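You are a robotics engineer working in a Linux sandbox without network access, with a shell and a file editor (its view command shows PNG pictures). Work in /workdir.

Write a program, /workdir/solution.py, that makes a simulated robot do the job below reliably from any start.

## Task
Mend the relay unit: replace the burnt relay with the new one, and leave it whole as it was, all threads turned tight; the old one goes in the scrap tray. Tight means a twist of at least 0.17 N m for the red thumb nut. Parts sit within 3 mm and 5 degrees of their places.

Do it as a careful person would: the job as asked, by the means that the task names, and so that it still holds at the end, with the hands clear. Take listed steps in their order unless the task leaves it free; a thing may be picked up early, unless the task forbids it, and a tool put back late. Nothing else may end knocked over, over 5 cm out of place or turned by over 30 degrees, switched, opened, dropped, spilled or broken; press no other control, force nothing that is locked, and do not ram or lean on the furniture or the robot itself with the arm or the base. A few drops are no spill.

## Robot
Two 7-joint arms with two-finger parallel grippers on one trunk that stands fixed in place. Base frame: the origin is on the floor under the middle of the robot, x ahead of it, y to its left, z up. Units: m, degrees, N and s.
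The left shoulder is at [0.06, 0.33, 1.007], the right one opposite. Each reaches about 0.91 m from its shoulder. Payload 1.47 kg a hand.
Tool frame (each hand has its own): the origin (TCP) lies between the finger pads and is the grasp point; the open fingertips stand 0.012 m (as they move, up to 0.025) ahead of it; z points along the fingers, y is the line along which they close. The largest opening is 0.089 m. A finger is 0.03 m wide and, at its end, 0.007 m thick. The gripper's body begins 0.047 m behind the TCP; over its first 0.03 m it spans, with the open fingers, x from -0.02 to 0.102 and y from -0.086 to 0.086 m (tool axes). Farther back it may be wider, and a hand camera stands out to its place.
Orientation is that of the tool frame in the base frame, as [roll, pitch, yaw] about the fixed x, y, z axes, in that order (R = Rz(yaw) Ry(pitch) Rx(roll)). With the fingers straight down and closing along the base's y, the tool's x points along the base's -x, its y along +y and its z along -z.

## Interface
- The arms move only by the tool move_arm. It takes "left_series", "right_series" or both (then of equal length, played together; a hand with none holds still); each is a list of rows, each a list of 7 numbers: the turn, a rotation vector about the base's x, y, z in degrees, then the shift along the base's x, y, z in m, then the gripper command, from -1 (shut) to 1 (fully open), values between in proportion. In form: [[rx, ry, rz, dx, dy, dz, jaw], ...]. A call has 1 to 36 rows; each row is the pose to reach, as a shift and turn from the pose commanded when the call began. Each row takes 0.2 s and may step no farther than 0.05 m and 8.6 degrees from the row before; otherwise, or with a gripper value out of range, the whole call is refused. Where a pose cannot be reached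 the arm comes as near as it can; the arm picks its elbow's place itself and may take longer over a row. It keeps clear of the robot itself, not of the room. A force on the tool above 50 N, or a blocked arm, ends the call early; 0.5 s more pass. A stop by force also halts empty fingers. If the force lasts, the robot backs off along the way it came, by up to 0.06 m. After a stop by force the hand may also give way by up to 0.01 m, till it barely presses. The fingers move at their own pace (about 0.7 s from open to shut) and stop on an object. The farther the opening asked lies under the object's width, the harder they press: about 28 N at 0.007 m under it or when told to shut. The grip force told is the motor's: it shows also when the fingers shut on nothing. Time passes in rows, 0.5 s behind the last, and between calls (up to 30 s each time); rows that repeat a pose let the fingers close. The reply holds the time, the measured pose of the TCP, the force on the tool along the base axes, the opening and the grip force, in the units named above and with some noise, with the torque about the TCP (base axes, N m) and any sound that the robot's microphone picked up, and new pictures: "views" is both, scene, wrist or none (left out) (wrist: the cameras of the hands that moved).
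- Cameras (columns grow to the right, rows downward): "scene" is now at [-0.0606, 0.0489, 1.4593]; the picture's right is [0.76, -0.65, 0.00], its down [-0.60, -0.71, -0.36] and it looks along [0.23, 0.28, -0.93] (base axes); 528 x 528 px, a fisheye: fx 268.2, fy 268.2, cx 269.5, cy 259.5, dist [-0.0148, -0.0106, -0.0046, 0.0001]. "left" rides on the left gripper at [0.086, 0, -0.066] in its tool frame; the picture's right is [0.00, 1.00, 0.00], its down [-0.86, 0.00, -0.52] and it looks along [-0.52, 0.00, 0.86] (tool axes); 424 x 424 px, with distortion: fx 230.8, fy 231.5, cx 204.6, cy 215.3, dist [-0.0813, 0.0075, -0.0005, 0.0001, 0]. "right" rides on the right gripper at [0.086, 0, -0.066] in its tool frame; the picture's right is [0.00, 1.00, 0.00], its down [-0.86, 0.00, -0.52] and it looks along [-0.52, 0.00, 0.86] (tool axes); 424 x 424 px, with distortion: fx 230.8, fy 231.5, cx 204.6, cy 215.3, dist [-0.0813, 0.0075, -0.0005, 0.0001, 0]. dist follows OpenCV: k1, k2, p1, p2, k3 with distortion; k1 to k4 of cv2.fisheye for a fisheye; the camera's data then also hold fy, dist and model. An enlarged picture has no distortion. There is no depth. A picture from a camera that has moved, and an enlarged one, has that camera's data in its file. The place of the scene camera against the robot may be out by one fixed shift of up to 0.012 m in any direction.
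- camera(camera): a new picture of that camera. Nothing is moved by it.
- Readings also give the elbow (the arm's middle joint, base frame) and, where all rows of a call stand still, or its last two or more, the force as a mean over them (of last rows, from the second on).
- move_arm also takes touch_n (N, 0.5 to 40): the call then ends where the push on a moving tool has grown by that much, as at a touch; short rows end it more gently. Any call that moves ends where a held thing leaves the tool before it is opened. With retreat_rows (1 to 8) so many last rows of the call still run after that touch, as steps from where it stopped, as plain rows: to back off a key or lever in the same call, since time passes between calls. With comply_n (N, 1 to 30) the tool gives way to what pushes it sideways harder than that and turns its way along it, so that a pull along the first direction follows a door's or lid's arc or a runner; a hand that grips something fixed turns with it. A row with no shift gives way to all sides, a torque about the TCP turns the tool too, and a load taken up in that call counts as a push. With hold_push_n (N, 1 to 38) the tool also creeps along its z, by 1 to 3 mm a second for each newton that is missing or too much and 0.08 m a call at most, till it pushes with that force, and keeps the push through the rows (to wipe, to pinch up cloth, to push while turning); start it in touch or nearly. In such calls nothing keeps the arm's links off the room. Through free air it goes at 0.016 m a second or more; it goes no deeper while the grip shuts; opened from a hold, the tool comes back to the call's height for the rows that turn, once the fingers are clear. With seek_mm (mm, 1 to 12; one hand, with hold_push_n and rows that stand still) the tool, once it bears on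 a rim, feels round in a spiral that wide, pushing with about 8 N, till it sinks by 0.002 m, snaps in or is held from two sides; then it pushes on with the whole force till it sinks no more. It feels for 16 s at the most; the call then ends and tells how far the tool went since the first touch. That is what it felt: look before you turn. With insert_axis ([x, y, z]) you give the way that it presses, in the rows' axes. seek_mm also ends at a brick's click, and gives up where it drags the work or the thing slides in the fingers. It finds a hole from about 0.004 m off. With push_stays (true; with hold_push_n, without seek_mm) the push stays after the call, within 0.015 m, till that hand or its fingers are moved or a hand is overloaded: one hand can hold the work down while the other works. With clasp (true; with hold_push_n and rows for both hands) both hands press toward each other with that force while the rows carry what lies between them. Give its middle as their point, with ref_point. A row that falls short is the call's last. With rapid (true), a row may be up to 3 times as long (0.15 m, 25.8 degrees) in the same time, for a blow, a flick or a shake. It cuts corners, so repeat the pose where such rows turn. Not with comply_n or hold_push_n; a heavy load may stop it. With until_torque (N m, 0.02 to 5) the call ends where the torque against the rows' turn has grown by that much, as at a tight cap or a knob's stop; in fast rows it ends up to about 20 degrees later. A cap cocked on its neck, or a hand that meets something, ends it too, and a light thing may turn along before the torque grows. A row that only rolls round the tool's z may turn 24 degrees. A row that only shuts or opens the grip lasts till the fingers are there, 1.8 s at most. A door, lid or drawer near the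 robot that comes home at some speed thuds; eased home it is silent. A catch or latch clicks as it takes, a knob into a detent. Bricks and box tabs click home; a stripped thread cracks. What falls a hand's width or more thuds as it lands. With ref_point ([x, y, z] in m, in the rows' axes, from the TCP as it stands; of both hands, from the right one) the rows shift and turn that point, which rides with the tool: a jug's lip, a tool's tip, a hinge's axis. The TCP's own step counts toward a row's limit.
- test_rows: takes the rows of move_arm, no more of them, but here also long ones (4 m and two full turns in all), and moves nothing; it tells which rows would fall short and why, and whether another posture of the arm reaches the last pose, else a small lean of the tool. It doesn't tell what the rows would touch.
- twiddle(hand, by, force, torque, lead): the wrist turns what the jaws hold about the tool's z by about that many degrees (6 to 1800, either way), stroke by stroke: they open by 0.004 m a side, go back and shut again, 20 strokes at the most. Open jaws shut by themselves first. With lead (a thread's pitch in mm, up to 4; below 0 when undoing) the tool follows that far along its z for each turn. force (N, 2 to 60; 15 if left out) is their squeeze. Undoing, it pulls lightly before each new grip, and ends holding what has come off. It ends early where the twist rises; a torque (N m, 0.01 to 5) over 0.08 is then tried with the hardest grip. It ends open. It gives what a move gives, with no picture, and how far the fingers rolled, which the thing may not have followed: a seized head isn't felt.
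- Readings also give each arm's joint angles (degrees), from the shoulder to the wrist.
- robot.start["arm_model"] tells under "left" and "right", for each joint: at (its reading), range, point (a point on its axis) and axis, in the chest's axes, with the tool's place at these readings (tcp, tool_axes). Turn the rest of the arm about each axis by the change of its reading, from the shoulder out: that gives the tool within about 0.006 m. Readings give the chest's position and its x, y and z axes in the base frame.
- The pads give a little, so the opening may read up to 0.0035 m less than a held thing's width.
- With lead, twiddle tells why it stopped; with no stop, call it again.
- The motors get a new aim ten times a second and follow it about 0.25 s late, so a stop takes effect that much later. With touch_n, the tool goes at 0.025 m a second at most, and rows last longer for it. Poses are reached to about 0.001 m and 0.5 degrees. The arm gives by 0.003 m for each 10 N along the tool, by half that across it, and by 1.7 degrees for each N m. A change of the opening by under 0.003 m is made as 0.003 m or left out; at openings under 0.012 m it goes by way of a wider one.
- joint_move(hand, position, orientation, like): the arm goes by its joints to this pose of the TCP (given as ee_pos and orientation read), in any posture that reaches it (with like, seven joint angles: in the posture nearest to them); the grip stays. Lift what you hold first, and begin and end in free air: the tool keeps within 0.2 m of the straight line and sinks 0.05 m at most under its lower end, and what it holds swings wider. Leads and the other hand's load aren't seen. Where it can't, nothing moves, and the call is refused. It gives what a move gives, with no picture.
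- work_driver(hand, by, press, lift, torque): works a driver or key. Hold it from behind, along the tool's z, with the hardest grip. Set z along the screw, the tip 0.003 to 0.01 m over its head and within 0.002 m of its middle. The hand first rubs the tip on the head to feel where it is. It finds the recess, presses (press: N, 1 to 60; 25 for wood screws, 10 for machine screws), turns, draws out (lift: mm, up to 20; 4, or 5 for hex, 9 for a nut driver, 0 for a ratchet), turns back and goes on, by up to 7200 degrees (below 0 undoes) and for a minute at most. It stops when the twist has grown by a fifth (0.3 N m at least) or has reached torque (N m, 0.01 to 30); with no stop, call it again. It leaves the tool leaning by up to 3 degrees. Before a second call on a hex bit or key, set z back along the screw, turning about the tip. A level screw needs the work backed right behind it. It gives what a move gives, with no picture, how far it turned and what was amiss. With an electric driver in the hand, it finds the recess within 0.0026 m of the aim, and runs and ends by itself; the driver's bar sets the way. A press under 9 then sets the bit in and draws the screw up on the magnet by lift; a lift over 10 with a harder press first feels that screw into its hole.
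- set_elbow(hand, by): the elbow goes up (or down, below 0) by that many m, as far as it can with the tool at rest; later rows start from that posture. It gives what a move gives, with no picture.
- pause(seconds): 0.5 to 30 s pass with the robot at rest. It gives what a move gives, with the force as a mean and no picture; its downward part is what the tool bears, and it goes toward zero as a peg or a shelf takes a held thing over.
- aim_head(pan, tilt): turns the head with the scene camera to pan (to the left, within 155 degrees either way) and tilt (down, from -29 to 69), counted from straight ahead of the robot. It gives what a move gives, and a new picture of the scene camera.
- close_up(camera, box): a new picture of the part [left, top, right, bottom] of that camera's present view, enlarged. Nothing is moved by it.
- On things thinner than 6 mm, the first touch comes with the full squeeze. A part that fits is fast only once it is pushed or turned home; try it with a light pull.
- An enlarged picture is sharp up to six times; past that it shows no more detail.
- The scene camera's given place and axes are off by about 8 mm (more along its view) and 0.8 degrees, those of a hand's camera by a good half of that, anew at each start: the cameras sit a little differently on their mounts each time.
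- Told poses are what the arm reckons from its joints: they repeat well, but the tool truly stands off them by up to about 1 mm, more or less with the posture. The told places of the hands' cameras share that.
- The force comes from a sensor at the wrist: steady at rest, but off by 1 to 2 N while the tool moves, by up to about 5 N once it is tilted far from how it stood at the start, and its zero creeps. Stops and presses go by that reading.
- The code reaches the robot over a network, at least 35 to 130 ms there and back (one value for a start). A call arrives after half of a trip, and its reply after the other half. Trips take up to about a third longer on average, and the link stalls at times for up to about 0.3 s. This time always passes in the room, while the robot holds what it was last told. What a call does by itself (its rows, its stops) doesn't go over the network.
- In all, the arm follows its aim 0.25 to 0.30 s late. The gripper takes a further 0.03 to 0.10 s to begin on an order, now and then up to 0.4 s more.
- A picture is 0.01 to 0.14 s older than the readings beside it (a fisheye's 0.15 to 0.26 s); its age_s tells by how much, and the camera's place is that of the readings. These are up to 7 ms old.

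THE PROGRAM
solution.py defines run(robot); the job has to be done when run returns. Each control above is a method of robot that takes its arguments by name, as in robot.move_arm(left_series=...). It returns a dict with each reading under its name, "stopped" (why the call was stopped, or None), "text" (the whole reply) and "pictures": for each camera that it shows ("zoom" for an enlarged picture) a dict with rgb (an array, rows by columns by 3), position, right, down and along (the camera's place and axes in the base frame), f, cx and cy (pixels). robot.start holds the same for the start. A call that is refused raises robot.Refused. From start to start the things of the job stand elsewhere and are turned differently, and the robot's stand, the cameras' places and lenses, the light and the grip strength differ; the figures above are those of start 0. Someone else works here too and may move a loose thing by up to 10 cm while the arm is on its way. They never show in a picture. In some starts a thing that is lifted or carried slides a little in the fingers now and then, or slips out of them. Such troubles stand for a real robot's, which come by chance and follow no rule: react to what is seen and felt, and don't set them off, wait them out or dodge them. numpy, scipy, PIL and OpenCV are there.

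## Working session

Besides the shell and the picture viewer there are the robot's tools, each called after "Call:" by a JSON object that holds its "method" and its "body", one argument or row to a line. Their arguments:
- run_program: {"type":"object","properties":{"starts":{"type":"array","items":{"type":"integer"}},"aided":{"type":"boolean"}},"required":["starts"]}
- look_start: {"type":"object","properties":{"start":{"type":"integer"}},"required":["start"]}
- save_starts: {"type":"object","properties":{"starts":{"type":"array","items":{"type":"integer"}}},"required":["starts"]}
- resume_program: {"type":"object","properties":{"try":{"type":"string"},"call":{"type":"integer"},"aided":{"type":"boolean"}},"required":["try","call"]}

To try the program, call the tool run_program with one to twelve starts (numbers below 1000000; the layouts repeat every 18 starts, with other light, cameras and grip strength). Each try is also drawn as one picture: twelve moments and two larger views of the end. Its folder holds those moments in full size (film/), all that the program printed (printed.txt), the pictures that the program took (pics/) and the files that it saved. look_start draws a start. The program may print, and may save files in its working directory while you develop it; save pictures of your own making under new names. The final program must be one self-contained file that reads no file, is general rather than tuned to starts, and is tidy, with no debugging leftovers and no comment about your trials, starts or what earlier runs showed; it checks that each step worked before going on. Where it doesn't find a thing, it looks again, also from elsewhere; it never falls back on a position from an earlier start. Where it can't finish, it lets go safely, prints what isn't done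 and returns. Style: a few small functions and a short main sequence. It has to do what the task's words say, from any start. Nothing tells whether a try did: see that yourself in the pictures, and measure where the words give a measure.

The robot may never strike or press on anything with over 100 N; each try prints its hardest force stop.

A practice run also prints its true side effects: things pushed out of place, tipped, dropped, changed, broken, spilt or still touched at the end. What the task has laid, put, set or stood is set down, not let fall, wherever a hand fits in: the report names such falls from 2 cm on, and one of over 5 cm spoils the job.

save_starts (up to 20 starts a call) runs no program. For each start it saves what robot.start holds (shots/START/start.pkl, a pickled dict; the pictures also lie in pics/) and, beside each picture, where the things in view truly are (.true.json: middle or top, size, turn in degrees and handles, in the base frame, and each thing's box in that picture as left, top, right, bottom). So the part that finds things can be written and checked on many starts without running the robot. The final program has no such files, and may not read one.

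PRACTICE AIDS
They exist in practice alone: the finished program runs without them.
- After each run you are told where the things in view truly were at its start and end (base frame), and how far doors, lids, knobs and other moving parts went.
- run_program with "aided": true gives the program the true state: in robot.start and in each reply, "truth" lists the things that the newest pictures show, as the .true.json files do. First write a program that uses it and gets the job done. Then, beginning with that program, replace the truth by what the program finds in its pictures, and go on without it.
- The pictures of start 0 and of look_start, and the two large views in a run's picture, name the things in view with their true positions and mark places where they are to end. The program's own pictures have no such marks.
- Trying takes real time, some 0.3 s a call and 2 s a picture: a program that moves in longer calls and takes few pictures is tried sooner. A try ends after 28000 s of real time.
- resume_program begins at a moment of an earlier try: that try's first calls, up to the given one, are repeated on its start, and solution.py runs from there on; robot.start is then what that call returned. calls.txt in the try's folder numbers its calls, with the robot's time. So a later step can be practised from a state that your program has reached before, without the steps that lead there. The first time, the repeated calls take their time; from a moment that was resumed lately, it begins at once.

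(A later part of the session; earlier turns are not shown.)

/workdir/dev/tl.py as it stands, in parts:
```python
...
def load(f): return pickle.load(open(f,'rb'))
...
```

View /workdir/dev/m.png

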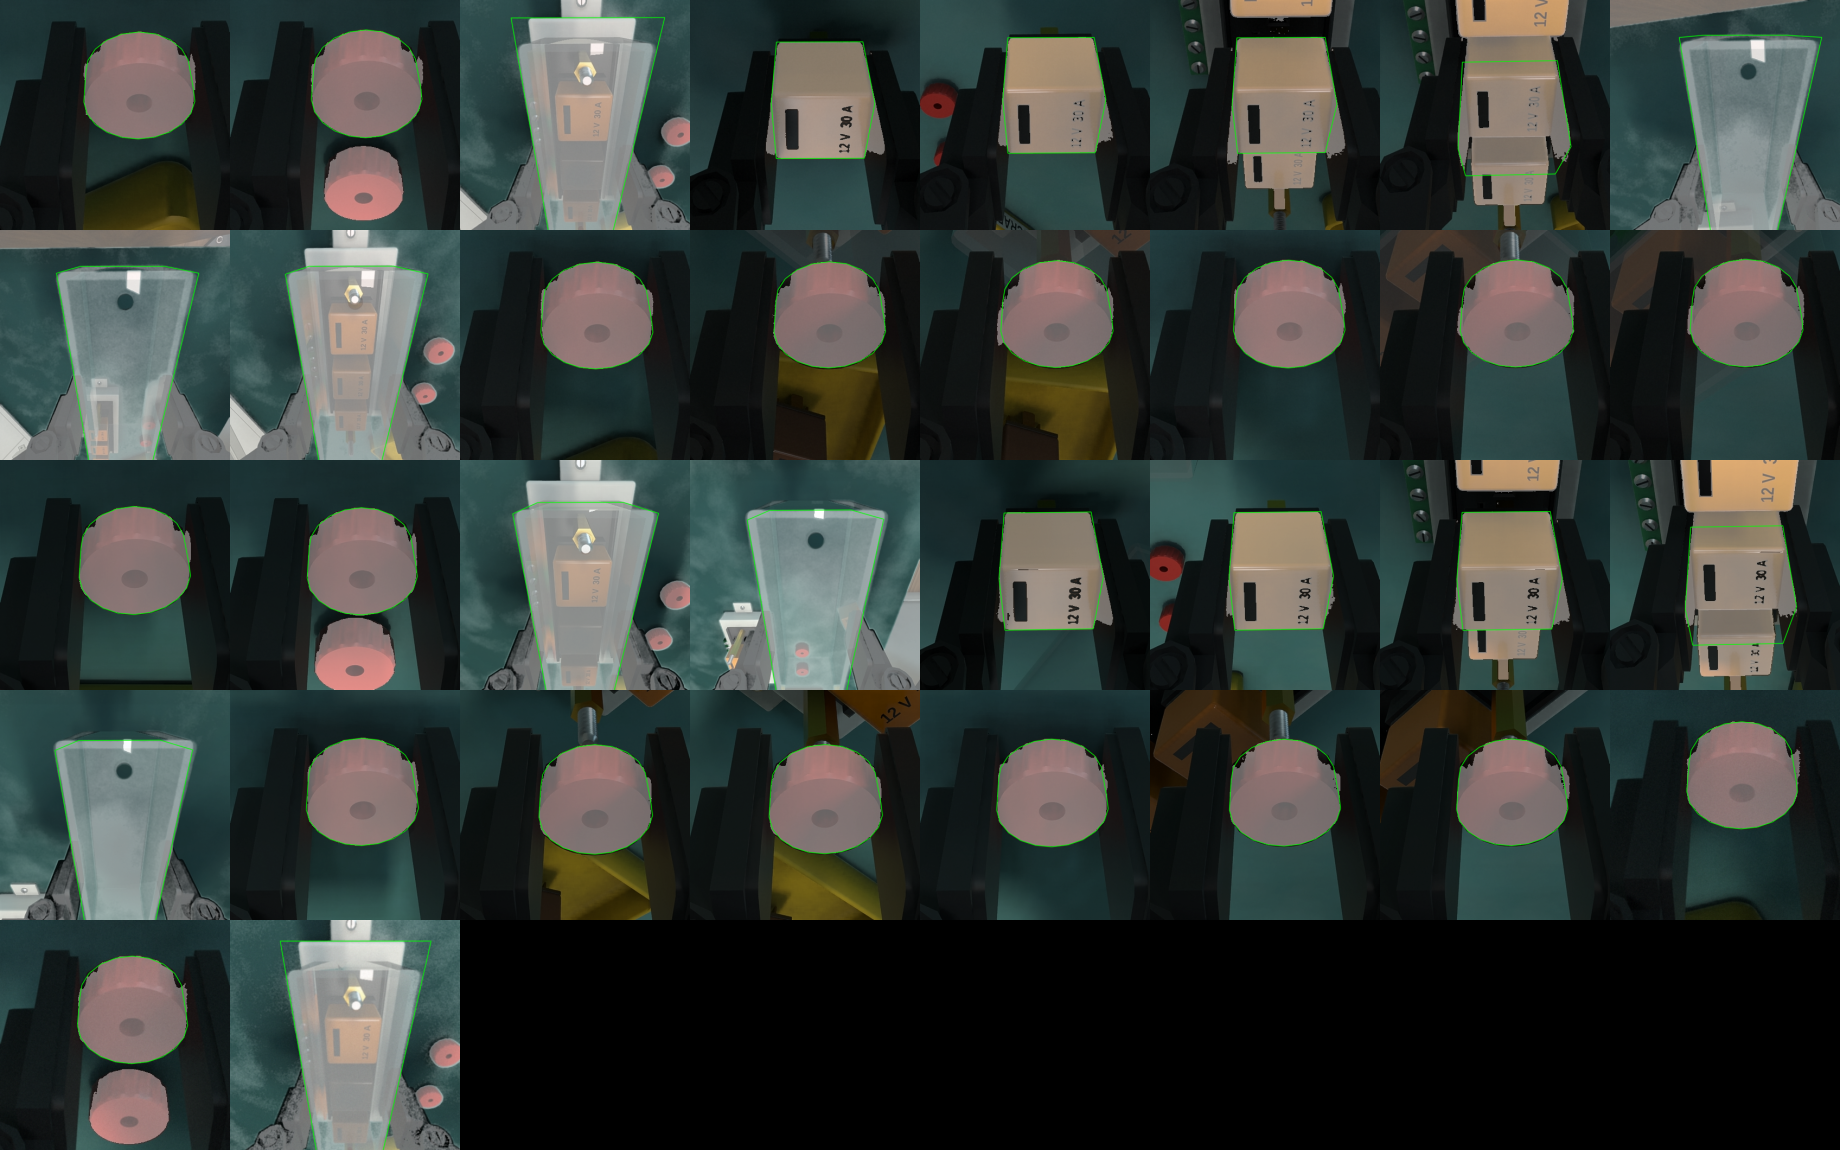

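```bash
cd /workdir; cat > dev/src/a_see.py <<'E'
"""Mend the relay unit: nuts off, cover off, swap the relay, cover on, nuts tight.

Places are in metres in the base frame, angles in degrees. A hand's attitude is (yaw, tilt, roll):
at (0, 0, 0) its fingers point down and close along y, and its camera is on the robot's side.
"""
import itertools
from collections import namedtuple

import cv2
import numpy as np
from scipy import ndimage, optimize
from scipy.spatial import ConvexHull
from scipy.spatial.transform import Rotation

X, Y, Z = np.eye(3)
BENCH = 0.74                # rough height of the bench; the true one is found by touch
STUD_SPACING = 0.134
SOCKET_SPACING = 0.042
NUT_LEVEL = 0.074           # heights over the bench of the parts' middles on the whole unit
COVER_LEVEL = 0.0435
RELAY_LEVEL = 0.0475
THREAD_LENGTH = 0.005
PITCH_MM = 0.8
TIGHT = 0.25                # N m
WIDEST = 0.0889
FINGERTIP = 0.0245          # ahead of the TCP when shut
WORK_YAW = 90               # the fingers close across the unit
NUT_YAW = 75
TIP_YAW = 115               # a thing is stood up by taking it at the first tilt and leaving it at the second
TIP_TILTS = (-25, 65)

Pose = namedtuple('Pose', 'pos rot')
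Grasp = namedtuple('Grasp', 'arm offset attitude opening')


class Trouble(Exception):
    """A step went wrong; another try may put it right."""


# ---------------------------------------------------------------- shapes

def turn(yaw, tilt=0, roll=0):
    return Rotation.from_euler('ZYX', [yaw, tilt, roll], degrees=True)


def heading(vector):
    return np.degrees(np.arctan2(vector[1], vector[0]))


def yaw_of(pose):
    axis = pose.rot.apply(Y)
    return heading(axis) - 90 if abs(axis[2]) < 0.7 else heading(pose.rot.apply(X))


def upright(pose):
    return pose.rot.apply(Z)[2] > 0.9


def apart(a, b):
    return np.linalg.norm((a - b)[:2])


def at_height(point, z):
    return np.array([point[0], point[1], z])


def placed(points, pose):
    return pose.rot.apply(points) + pose.pos


def local(points, pose):
    return pose.rot.inv().apply(points - pose.pos)


def box(length, width, low, high):
    return np.array(list(itertools.product((-length / 2, length / 2), (-width / 2, width / 2), (low, high))))


def cylinder(radius, low, high):
    return np.array([[radius * np.cos(a), radius * np.sin(a), z]
                     for a in np.linspace(0, 2 * np.pi, 20, endpoint=False) for z in (low, high)])


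def filled(corners, spacing=0.006):
    """A grid of points that fills the box round the corners."""
    axes = [np.linspace(a, b, int(np.ceil((b - a) / spacing)) + 1) for a, b in zip(corners.min(0), corners.max(0))]
    return np.array(list(itertools.product(*axes)))


class Kind:
    """A kind of thing, in its own frame: z is up when it is fitted, and the fingers close along y.

    corners: its convex coloured part; body: a box round all of it; rests: the ways it can lie, as
    (tilt, roll, height of its middle); grip: how far over its middle the TCP holds it.
    """

    def __init__(self, name, colour, corners, body=None, rests=(), grip=0, black_base=False):
        self.name, self.colour, self.corners, self.rests, self.grip = name, colour, corners, rests, grip
        self.body = corners if body is None else body
        self.width = np.ptp(self.body[:, 1])
        self.hull = ConvexHull(corners)
        self.coloured = (self.hull.equations[:, 2] > -0.9) | (not black_base)

    def outline(self, view, pose):
        """Pixels of the edges round the coloured faces in view: start, end, and a point on the inner side."""
        shown = (self.hull.equations @ np.append(local(view.eye, pose), 1) > 0) & self.coloured
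        face, corner = np.nonzero(shown[:, None] & ~shown[self.hull.neighbors])
        pixels = view.project(placed(self.corners, pose))
        return [pixels[self.hull.simplices[face, (corner + k) % 3]] for k in (1, 2, 0)]


RELAY_BODY = box(0.028, 0.028, -0.0245, 0.0125)
RELAY_RESTS = [(0, 0, 0.0245), (90, 0, 0.014), (180, 0, 0.0125)]
BLADES = filled(box(0.014, 0.014, -0.023, -0.015), 0.003)
KEY_BAR = filled(box(0.01, 0.002, 0.0125, 0.0125), 0.001) - 0.0087 * Y
NEW = Kind('new relay', 'orange', box(0.0274, 0.0274, -0.0112, 0.0124), RELAY_BODY, RELAY_RESTS, 0.0175, True)
BURNT = Kind('burnt relay', 'sooty', NEW.corners, RELAY_BODY, RELAY_RESTS, 0.0175, True)
NUT = Kind('nut', 'red', cylinder(0.0121, -0.002, 0.007), box(0.024, 0.024, -0.007, 0.007),
           [(0, 0, 0.007), (90, 0, 0.012)], 0.0215)
COVER = Kind('cover', 'clear', box(0.156, 0.052, -0.0235, 0.0235), None, [(0, 0, 0.0235), (0, 90, 0.026)], 0.0245)
HOLE = Kind('hole in the cover', 'bare', cylinder(0.0035, 0.023, 0.0235) - STUD_SPACING / 2 * X)
TRAY = Kind('tray', 'yellow', box(0.107, 0.087, -0.011, 0.011), None, [(0, 0, 0.011)])


# ---------------------------------------------------------------- seeing

def tint_of(rgb):
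    return 2 * (rgb[..., 0] + 1.0) / (rgb[..., 1] + 2.0 + rgb[..., 2])


def colour_masks(rgb, bench_tint):
    """Images from 0 to 1. The clear cover shows only by making the teal bench less teal."""
    rgb = cv2.GaussianBlur(rgb.astype(np.float32), (0, 0), 0.9)
    hue, saturation, value = np.moveaxis(cv2.cvtColor(rgb, cv2.COLOR_RGB2HSV), 2, 0)
    hue = (hue + 90) % 360 - 90
    tint = tint_of(rgb) - bench_tint
    masks = {'red': (hue > -25) & (hue < 13) & (saturation > 0.35),
             'orange': (hue > 14) & (hue < 40) & (saturation > 0.3),
             'yellow': (hue > 40) & (hue < 80) & (saturation > 0.35),
             'sooty': (hue > -30) & (hue < 40) & (saturation < 0.65) & (value < 90),
             'teal': (hue > 140) & (hue < 215) & (tint < 0.09),
             'pale': (tint > 0.2) & (saturation < 0.3) & (value > 75),
             'film': (tint > 0.08) & (tint < 0.24) & (value > 50),
             'clear': np.clip((tint + 0.02) / 0.17, 0, 1),
             'bare': np.clip((0.2 - tint) / 0.25, 0, 1),
             'bright': value / 255}
    return {name: mask.astype(np.float32) for name, mask in masks.items()}


def sample(image, pixels):
    return ndimage.map_coordinates(image, [pixels[..., 1], pixels[..., 0]], order=1, mode='nearest')


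def opened(mask, span):
    return cv2.morphologyEx(np.uint8(mask > 0.5), cv2.MORPH_OPEN, np.ones((span, span))) > 0


def paint(image, pixels, value):
    cv2.fillConvexPoly(image, cv2.convexHull(np.int32(np.round(pixels))), float(value))


class View:
    """A picture's camera, corrected by the measured error of its mount, and the picture's colour masks."""

    def __init__(self, picture, mount, masks=None):
        self.picture, self.masks = picture, masks
        told = np.array([picture['right'], picture['down'], picture['along']])
        self.axes = Rotation.from_rotvec(mount[:3]).as_matrix() @ told
        self.eye = picture['position'] + mount[3:] @ told
        self.focal = picture['f']
        self.centre = np.array([picture['cx'], picture['cy']])

    def project(self, points):
        seen = (points - self.eye) @ self.axes.T
        return self.centre + self.focal * seen[..., :2] / np.maximum(seen[..., 2:], 0.01)

    def onto(self, pixels, z):
        rays = (pixels - self.centre) / self.focal @ self.axes[:2] + self.axes[2]
        return self.eye + rays * (z - self.eye[2]) / np.minimum(rays[..., 2:], -0.01)

    def scale(self, point):
        """Pixels per metre at a point."""
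        return self.focal / max((point - self.eye) @ self.axes[2], 0.01)

    def read(self, colour, points):
        return sample(self.masks[colour], self.project(points))


def outline_match(image, outline, reach):
    """How much more the image holds just inside an outline than just outside it, from -1 to 1."""
    start, end, inner = outline
    lengths = np.linalg.norm(end - start, axis=1) + 1e-9
    normals = (end - start)[:, ::-1] * [1, -1] / lengths[:, None]
    inward = reach * normals * np.sign(np.sum(normals * (inner - start), axis=1))[:, None]
    points = start + (end - start) * np.linspace(0.04, 0.96, 12)[:, None, None]
    inside, outside = sample(image, np.array([points + inward, points - inward]))
    return (inside - outside).mean(axis=0) @ lengths / (lengths.sum() + 1e-9)


def fit(kind, view, pose, shifts, turns=(), reaches=(0.004, 0.002, 0.001)):
    """Shift and turn a pose along the given axes till the thing's outline lies on the picture's."""
    radius = np.linalg.norm(kind.corners, axis=1).max()
    shifts, turns = np.reshape(shifts, (-1, 3)), np.reshape(turns, (-1, 3))

    def moved(step):
        return Pose(pose.pos + step[:len(shifts)] @ shifts,
                    Rotation.from_rotvec(step[len(shifts):] @ turns / radius) * pose.rot)

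    for reach in reaches:
        pixels = max(reach * view.scale(pose.pos), 1.5)
        image = cv2.GaussianBlur(view.masks[kind.colour], (0, 0), 0.6 * pixels)
        simplex = reach * np.eye(len(shifts) + len(turns) + 1)[:, 1:]
        best = optimize.minimize(lambda step: -outline_match(image, kind.outline(view, moved(step)), pixels),
                                 simplex[0], method='Nelder-Mead',
                                 options={'initial_simplex': simplex, 'xatol': reach / 30, 'fatol': 1, 'maxfev': 200})
        pose = moved(best.x)
    return pose, -best.fun


def blobs(kind, view, level, allowed=1):
    """Places at that height where the picture has a patch of the kind's colour and about its size."""
    size = np.sort(np.ptp(kind.body, axis=0))
    span = int(np.clip(0.25 * size[0] * view.scale(view.onto(view.centre, level)), 2, 15))
    mask = opened(view.masks['film' if kind is COVER else kind.colour] * allowed, span)
    _, _, stats, middles = cv2.connectedComponentsWithStats(np.uint8(mask))
    points = view.onto(middles[1:], level)
    shares = [area / (size[1] * size[2] * view.scale(p) ** 2) for area, p in zip(stats[1:, cv2.CC_STAT_AREA], points)]
    return [points[i] for i in np.argsort(np.abs(np.log(shares))) if 0.2 < shares[i] < 3]


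def centred(kind, view, point, pose):
    """The pose, shifted at its height so that its outline lies round the point in the picture."""
    start, end, _ = kind.outline(view, pose)
    if len(start) == 0:
        return pose
    middle = np.average((start + end) / 2, axis=0, weights=np.linalg.norm(end - start, axis=1))
    return Pose(view.onto(view.project(pose.pos) + view.project(point) - middle, pose.pos[2]), pose.rot)


def resting_pose(kind, view, point, floor):
    """The way and the place in which a thing near the point lies on the floor, and how well that fits."""
    reach = 0.008 if kind in (COVER, TRAY) else 0.004
    pixels = reach * view.scale(point)
    image = cv2.GaussianBlur(view.masks[kind.colour], (0, 0), 0.6 * pixels)
    results = []
    for tilt, roll, height in kind.rests:
        pos = view.onto(view.project(point), floor + height)
        for side in (0, 90, 180, 270) if tilt == 90 else (0, 90):
            guesses = [centred(kind, view, point, Pose(pos, turn(side + yaw, tilt, roll))) for yaw in range(0, 90, 10)]
            guess = max(guesses, key=lambda guess: outline_match(image, kind.outline(view, guess), pixels))
            pose, score = fit(kind, view, guess, [X, Y], [Z], (reach, 0.002, 0.001))
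            results.append((score + blade_bonus(kind, view, pose), score, pose))
    _, score, pose = max(results, key=lambda result: result[0])
    return (keyed(view, pose) if kind is NEW and upright(pose) else pose), score


def blade_bonus(kind, view, pose):
    """A relay's body looks alike from several sides; its brass blades tell how it lies."""
    if kind not in (NEW, BURNT):
        return 0
    blades = placed(BLADES, pose)
    return 0.5 * view.read('yellow', blades).mean() - 0.25 * view.read('teal', blades).mean()


def keyed(view, pose):
    """An upright relay's pose, turned by the dark bar on its top that shows which way it plugs in."""
    poses = [Pose(pose.pos, turn(yaw) * pose.rot) for yaw in (0, 90, 180, 270)]
    return min(poses, key=lambda turned: view.read('bright', placed(KEY_BAR, turned)).mean())
E
cat > dev/src/b_arm.py <<'E'


# ---------------------------------------------------------------- moving

class Arm:
    """One arm with its hand and camera. What it holds is self.load, with its middle at self.held."""

    DOWN = Rotation.from_euler('y', 180, degrees=True)

    def __init__(self, robot, side):
        self.robot, self.side = robot, side
        self.sign = 1 if side == 'left' else -1
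        self.shoulder = np.array([0.06, 0.33 * self.sign, 1.007])
        self.opening, self.load, self.held = WIDEST, None, None
        self.mount, self.bench_tint = np.zeros(6), 0.6
        self.note(robot.start)
        self.first_pose, self.first_view = self.pose, View(robot.start['pictures'][side], self.mount)

    def note(self, reply):
        """Take in a reply's readings; returns why the call stopped, or ''."""
        self.pos = np.array(reply[self.side + '_ee_pos'])
        self.pose = Pose(self.pos, Rotation.from_euler('xyz', reply[self.side + '_orientation'], degrees=True) * self.DOWN)
        self.attitude = self.pose.rot.as_euler('ZYX', degrees=True)
        wound = heading(self.pos - self.shoulder) + self.sign * (reply[self.side + '_joint angles'][6] + 180)
        self.attitude[0] += 360 * round((wound - self.attitude[0]) / 360)
        self.gap = reply[self.side + '_finger_gap']
        if self.load and self.gap < self.load.width - 0.008:
            name, self.load = self.load.name, None
            raise Trouble(f'the {name} slipped out of the fingers')
        return reply['stopped'] or ''

    def call(self, control, **arguments):
        return self.note(getattr(self.robot, control)(hand=self.side, **arguments))

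    def play(self, poses, **options):
        jaw = 2 * min(self.opening / WIDEST, 1) - 1
        rows = [[*(pose.rot * self.pose.rot.inv()).as_rotvec(degrees=True), *(pose.pos - self.pos), jaw] for pose in poses]
        return self.note(self.robot.move_arm(**{self.side + '_series': np.array(rows).tolist()}, **options))

    def follow(self, route, step=0.03, **options):
        """Go through waypoints (x, y, z, yaw, tilt, roll) in rows no longer than step."""
        route = np.vstack([np.append(self.pos, self.attitude), route])
        legs = np.diff(route, axis=0)
        costs = np.maximum(np.linalg.norm(legs[:, :3], axis=1) / step, np.abs(legs[:, 3:]).sum(axis=1) / 7.5)
        marks = np.append(0, np.cumsum(costs + 1e-6))
        stops = np.linspace(0, marks[-1], int(np.ceil(marks[-1])) + 1)[1:]
        rows = np.transpose([np.interp(stops, marks, column) for column in route.T])
        most = 22 if np.ptp(route[:, 3]) > 160 else 36
        for part in np.array_split(rows, -(-len(rows) // most)):
            stopped = self.play([Pose(row[:3], turn(*row[3:])) for row in part], **options)
            if stopped and not options:
                raise Trouble(f'the {self.side} arm was stopped: {stopped}')
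            if stopped:
                return stopped
        return ''

    def go(self, pos, attitude=None, **options):
        return self.follow([np.append(pos, self.attitude if attitude is None else attitude)], **options)

    def settle(self, pos, attitude):
        for _ in range(3):
            self.go(pos, attitude, step=0.01)
            if np.linalg.norm(self.pos - pos) < 0.0003:
                break

    def feel(self, z, force=2.5, step=0.001):
        """Go straight up or down to that height; true if something stopped the hand before."""
        return bool(self.go(at_height(self.pos, z), step=step, touch_n=force))

    def jaws(self, opening):
        self.opening, self.load = opening, None
        self.play([self.pose])

    def grip(self, kind, middle):
        self.jaws(0)
        if not -0.005 < self.gap - kind.width < 0.012:
            raise Trouble(f'the fingers missed the {kind.name}')
        self.load, self.held = kind, local(middle, self.pose) * [1, 0, 1]

    def look(self, point=None, size=0.04):
        """An undistorted picture: the whole view, or the part within size of a point."""
        first = self.first_view
        frame = np.array(first.picture['rgb'].shape[1::-1])
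        middle, half = frame / 2, frame.min() / 2
        if point is not None:
            point = placed(local(point, self.pose), self.first_pose)
            off = first.project(point) - first.centre
            off *= 1 + first.picture['dist'][0] * min(off @ off / first.focal ** 2, 2)
            half = np.clip(size * first.scale(point), 36, half)
            middle = np.clip(first.centre + off, half, frame - half)
        corners = np.append(middle - half, middle + half).astype(int).tolist()
        picture = self.robot.close_up(camera=self.side, box=corners)['pictures']['zoom']
        return View(picture, self.mount, colour_masks(picture['rgb'], self.bench_tint))

    def overreach(self, pos, attitude):
        """By how much a pose lies beyond the arm's easy reach."""
        wrist = pos + 0.247 * turn(*attitude).apply(Z) - self.shoulder
        return np.hypot(np.hypot(*wrist[:2]) - 0.076, wrist[2]) - 0.635

    def within_reach(self, pos, attitude):
        inward = (self.shoulder - pos) * [1, 1, 0]
        while self.overreach(pos, attitude) > -0.01:
            pos = pos + 0.01 * inward
        return pos

    def wound(self, pos, yaw):
        """The yaw within the wrist's one turn, and how far it is from the wrist's stop."""
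        stop = heading(pos - self.shoulder)
        angle = self.sign * (yaw - stop) % 360
        return stop + self.sign * angle, min(angle, 360 - angle)

    def shape(self, opening):
        """Points on the underside of the hand, the wrist and the load, from the TCP."""
        slabs = [box(0.032, opening + 0.016, -0.0255, -0.0255), box(0.032, opening + 0.03, -0.008, -0.008),
                 box(0.04, opening + 0.08, 0.02, 0.02), box(0.122, 0.04, 0.047, 0.047) - 0.041 * X,
                 box(0.07, 0.1, 0.07, 0.07), box(0.11, 0.11, 0.11, 0.11) + 0.01 * X, box(0.1, 0.1, 0.2, 0.2)]
        points = [filled(slab) for slab in slabs]
        if self.load:
            points.append(turn(0, -self.held_tilt).apply(filled(self.load.body, 0.01)) + self.held)
        return np.vstack(points)
E
echo ok
```

```text
ok
```

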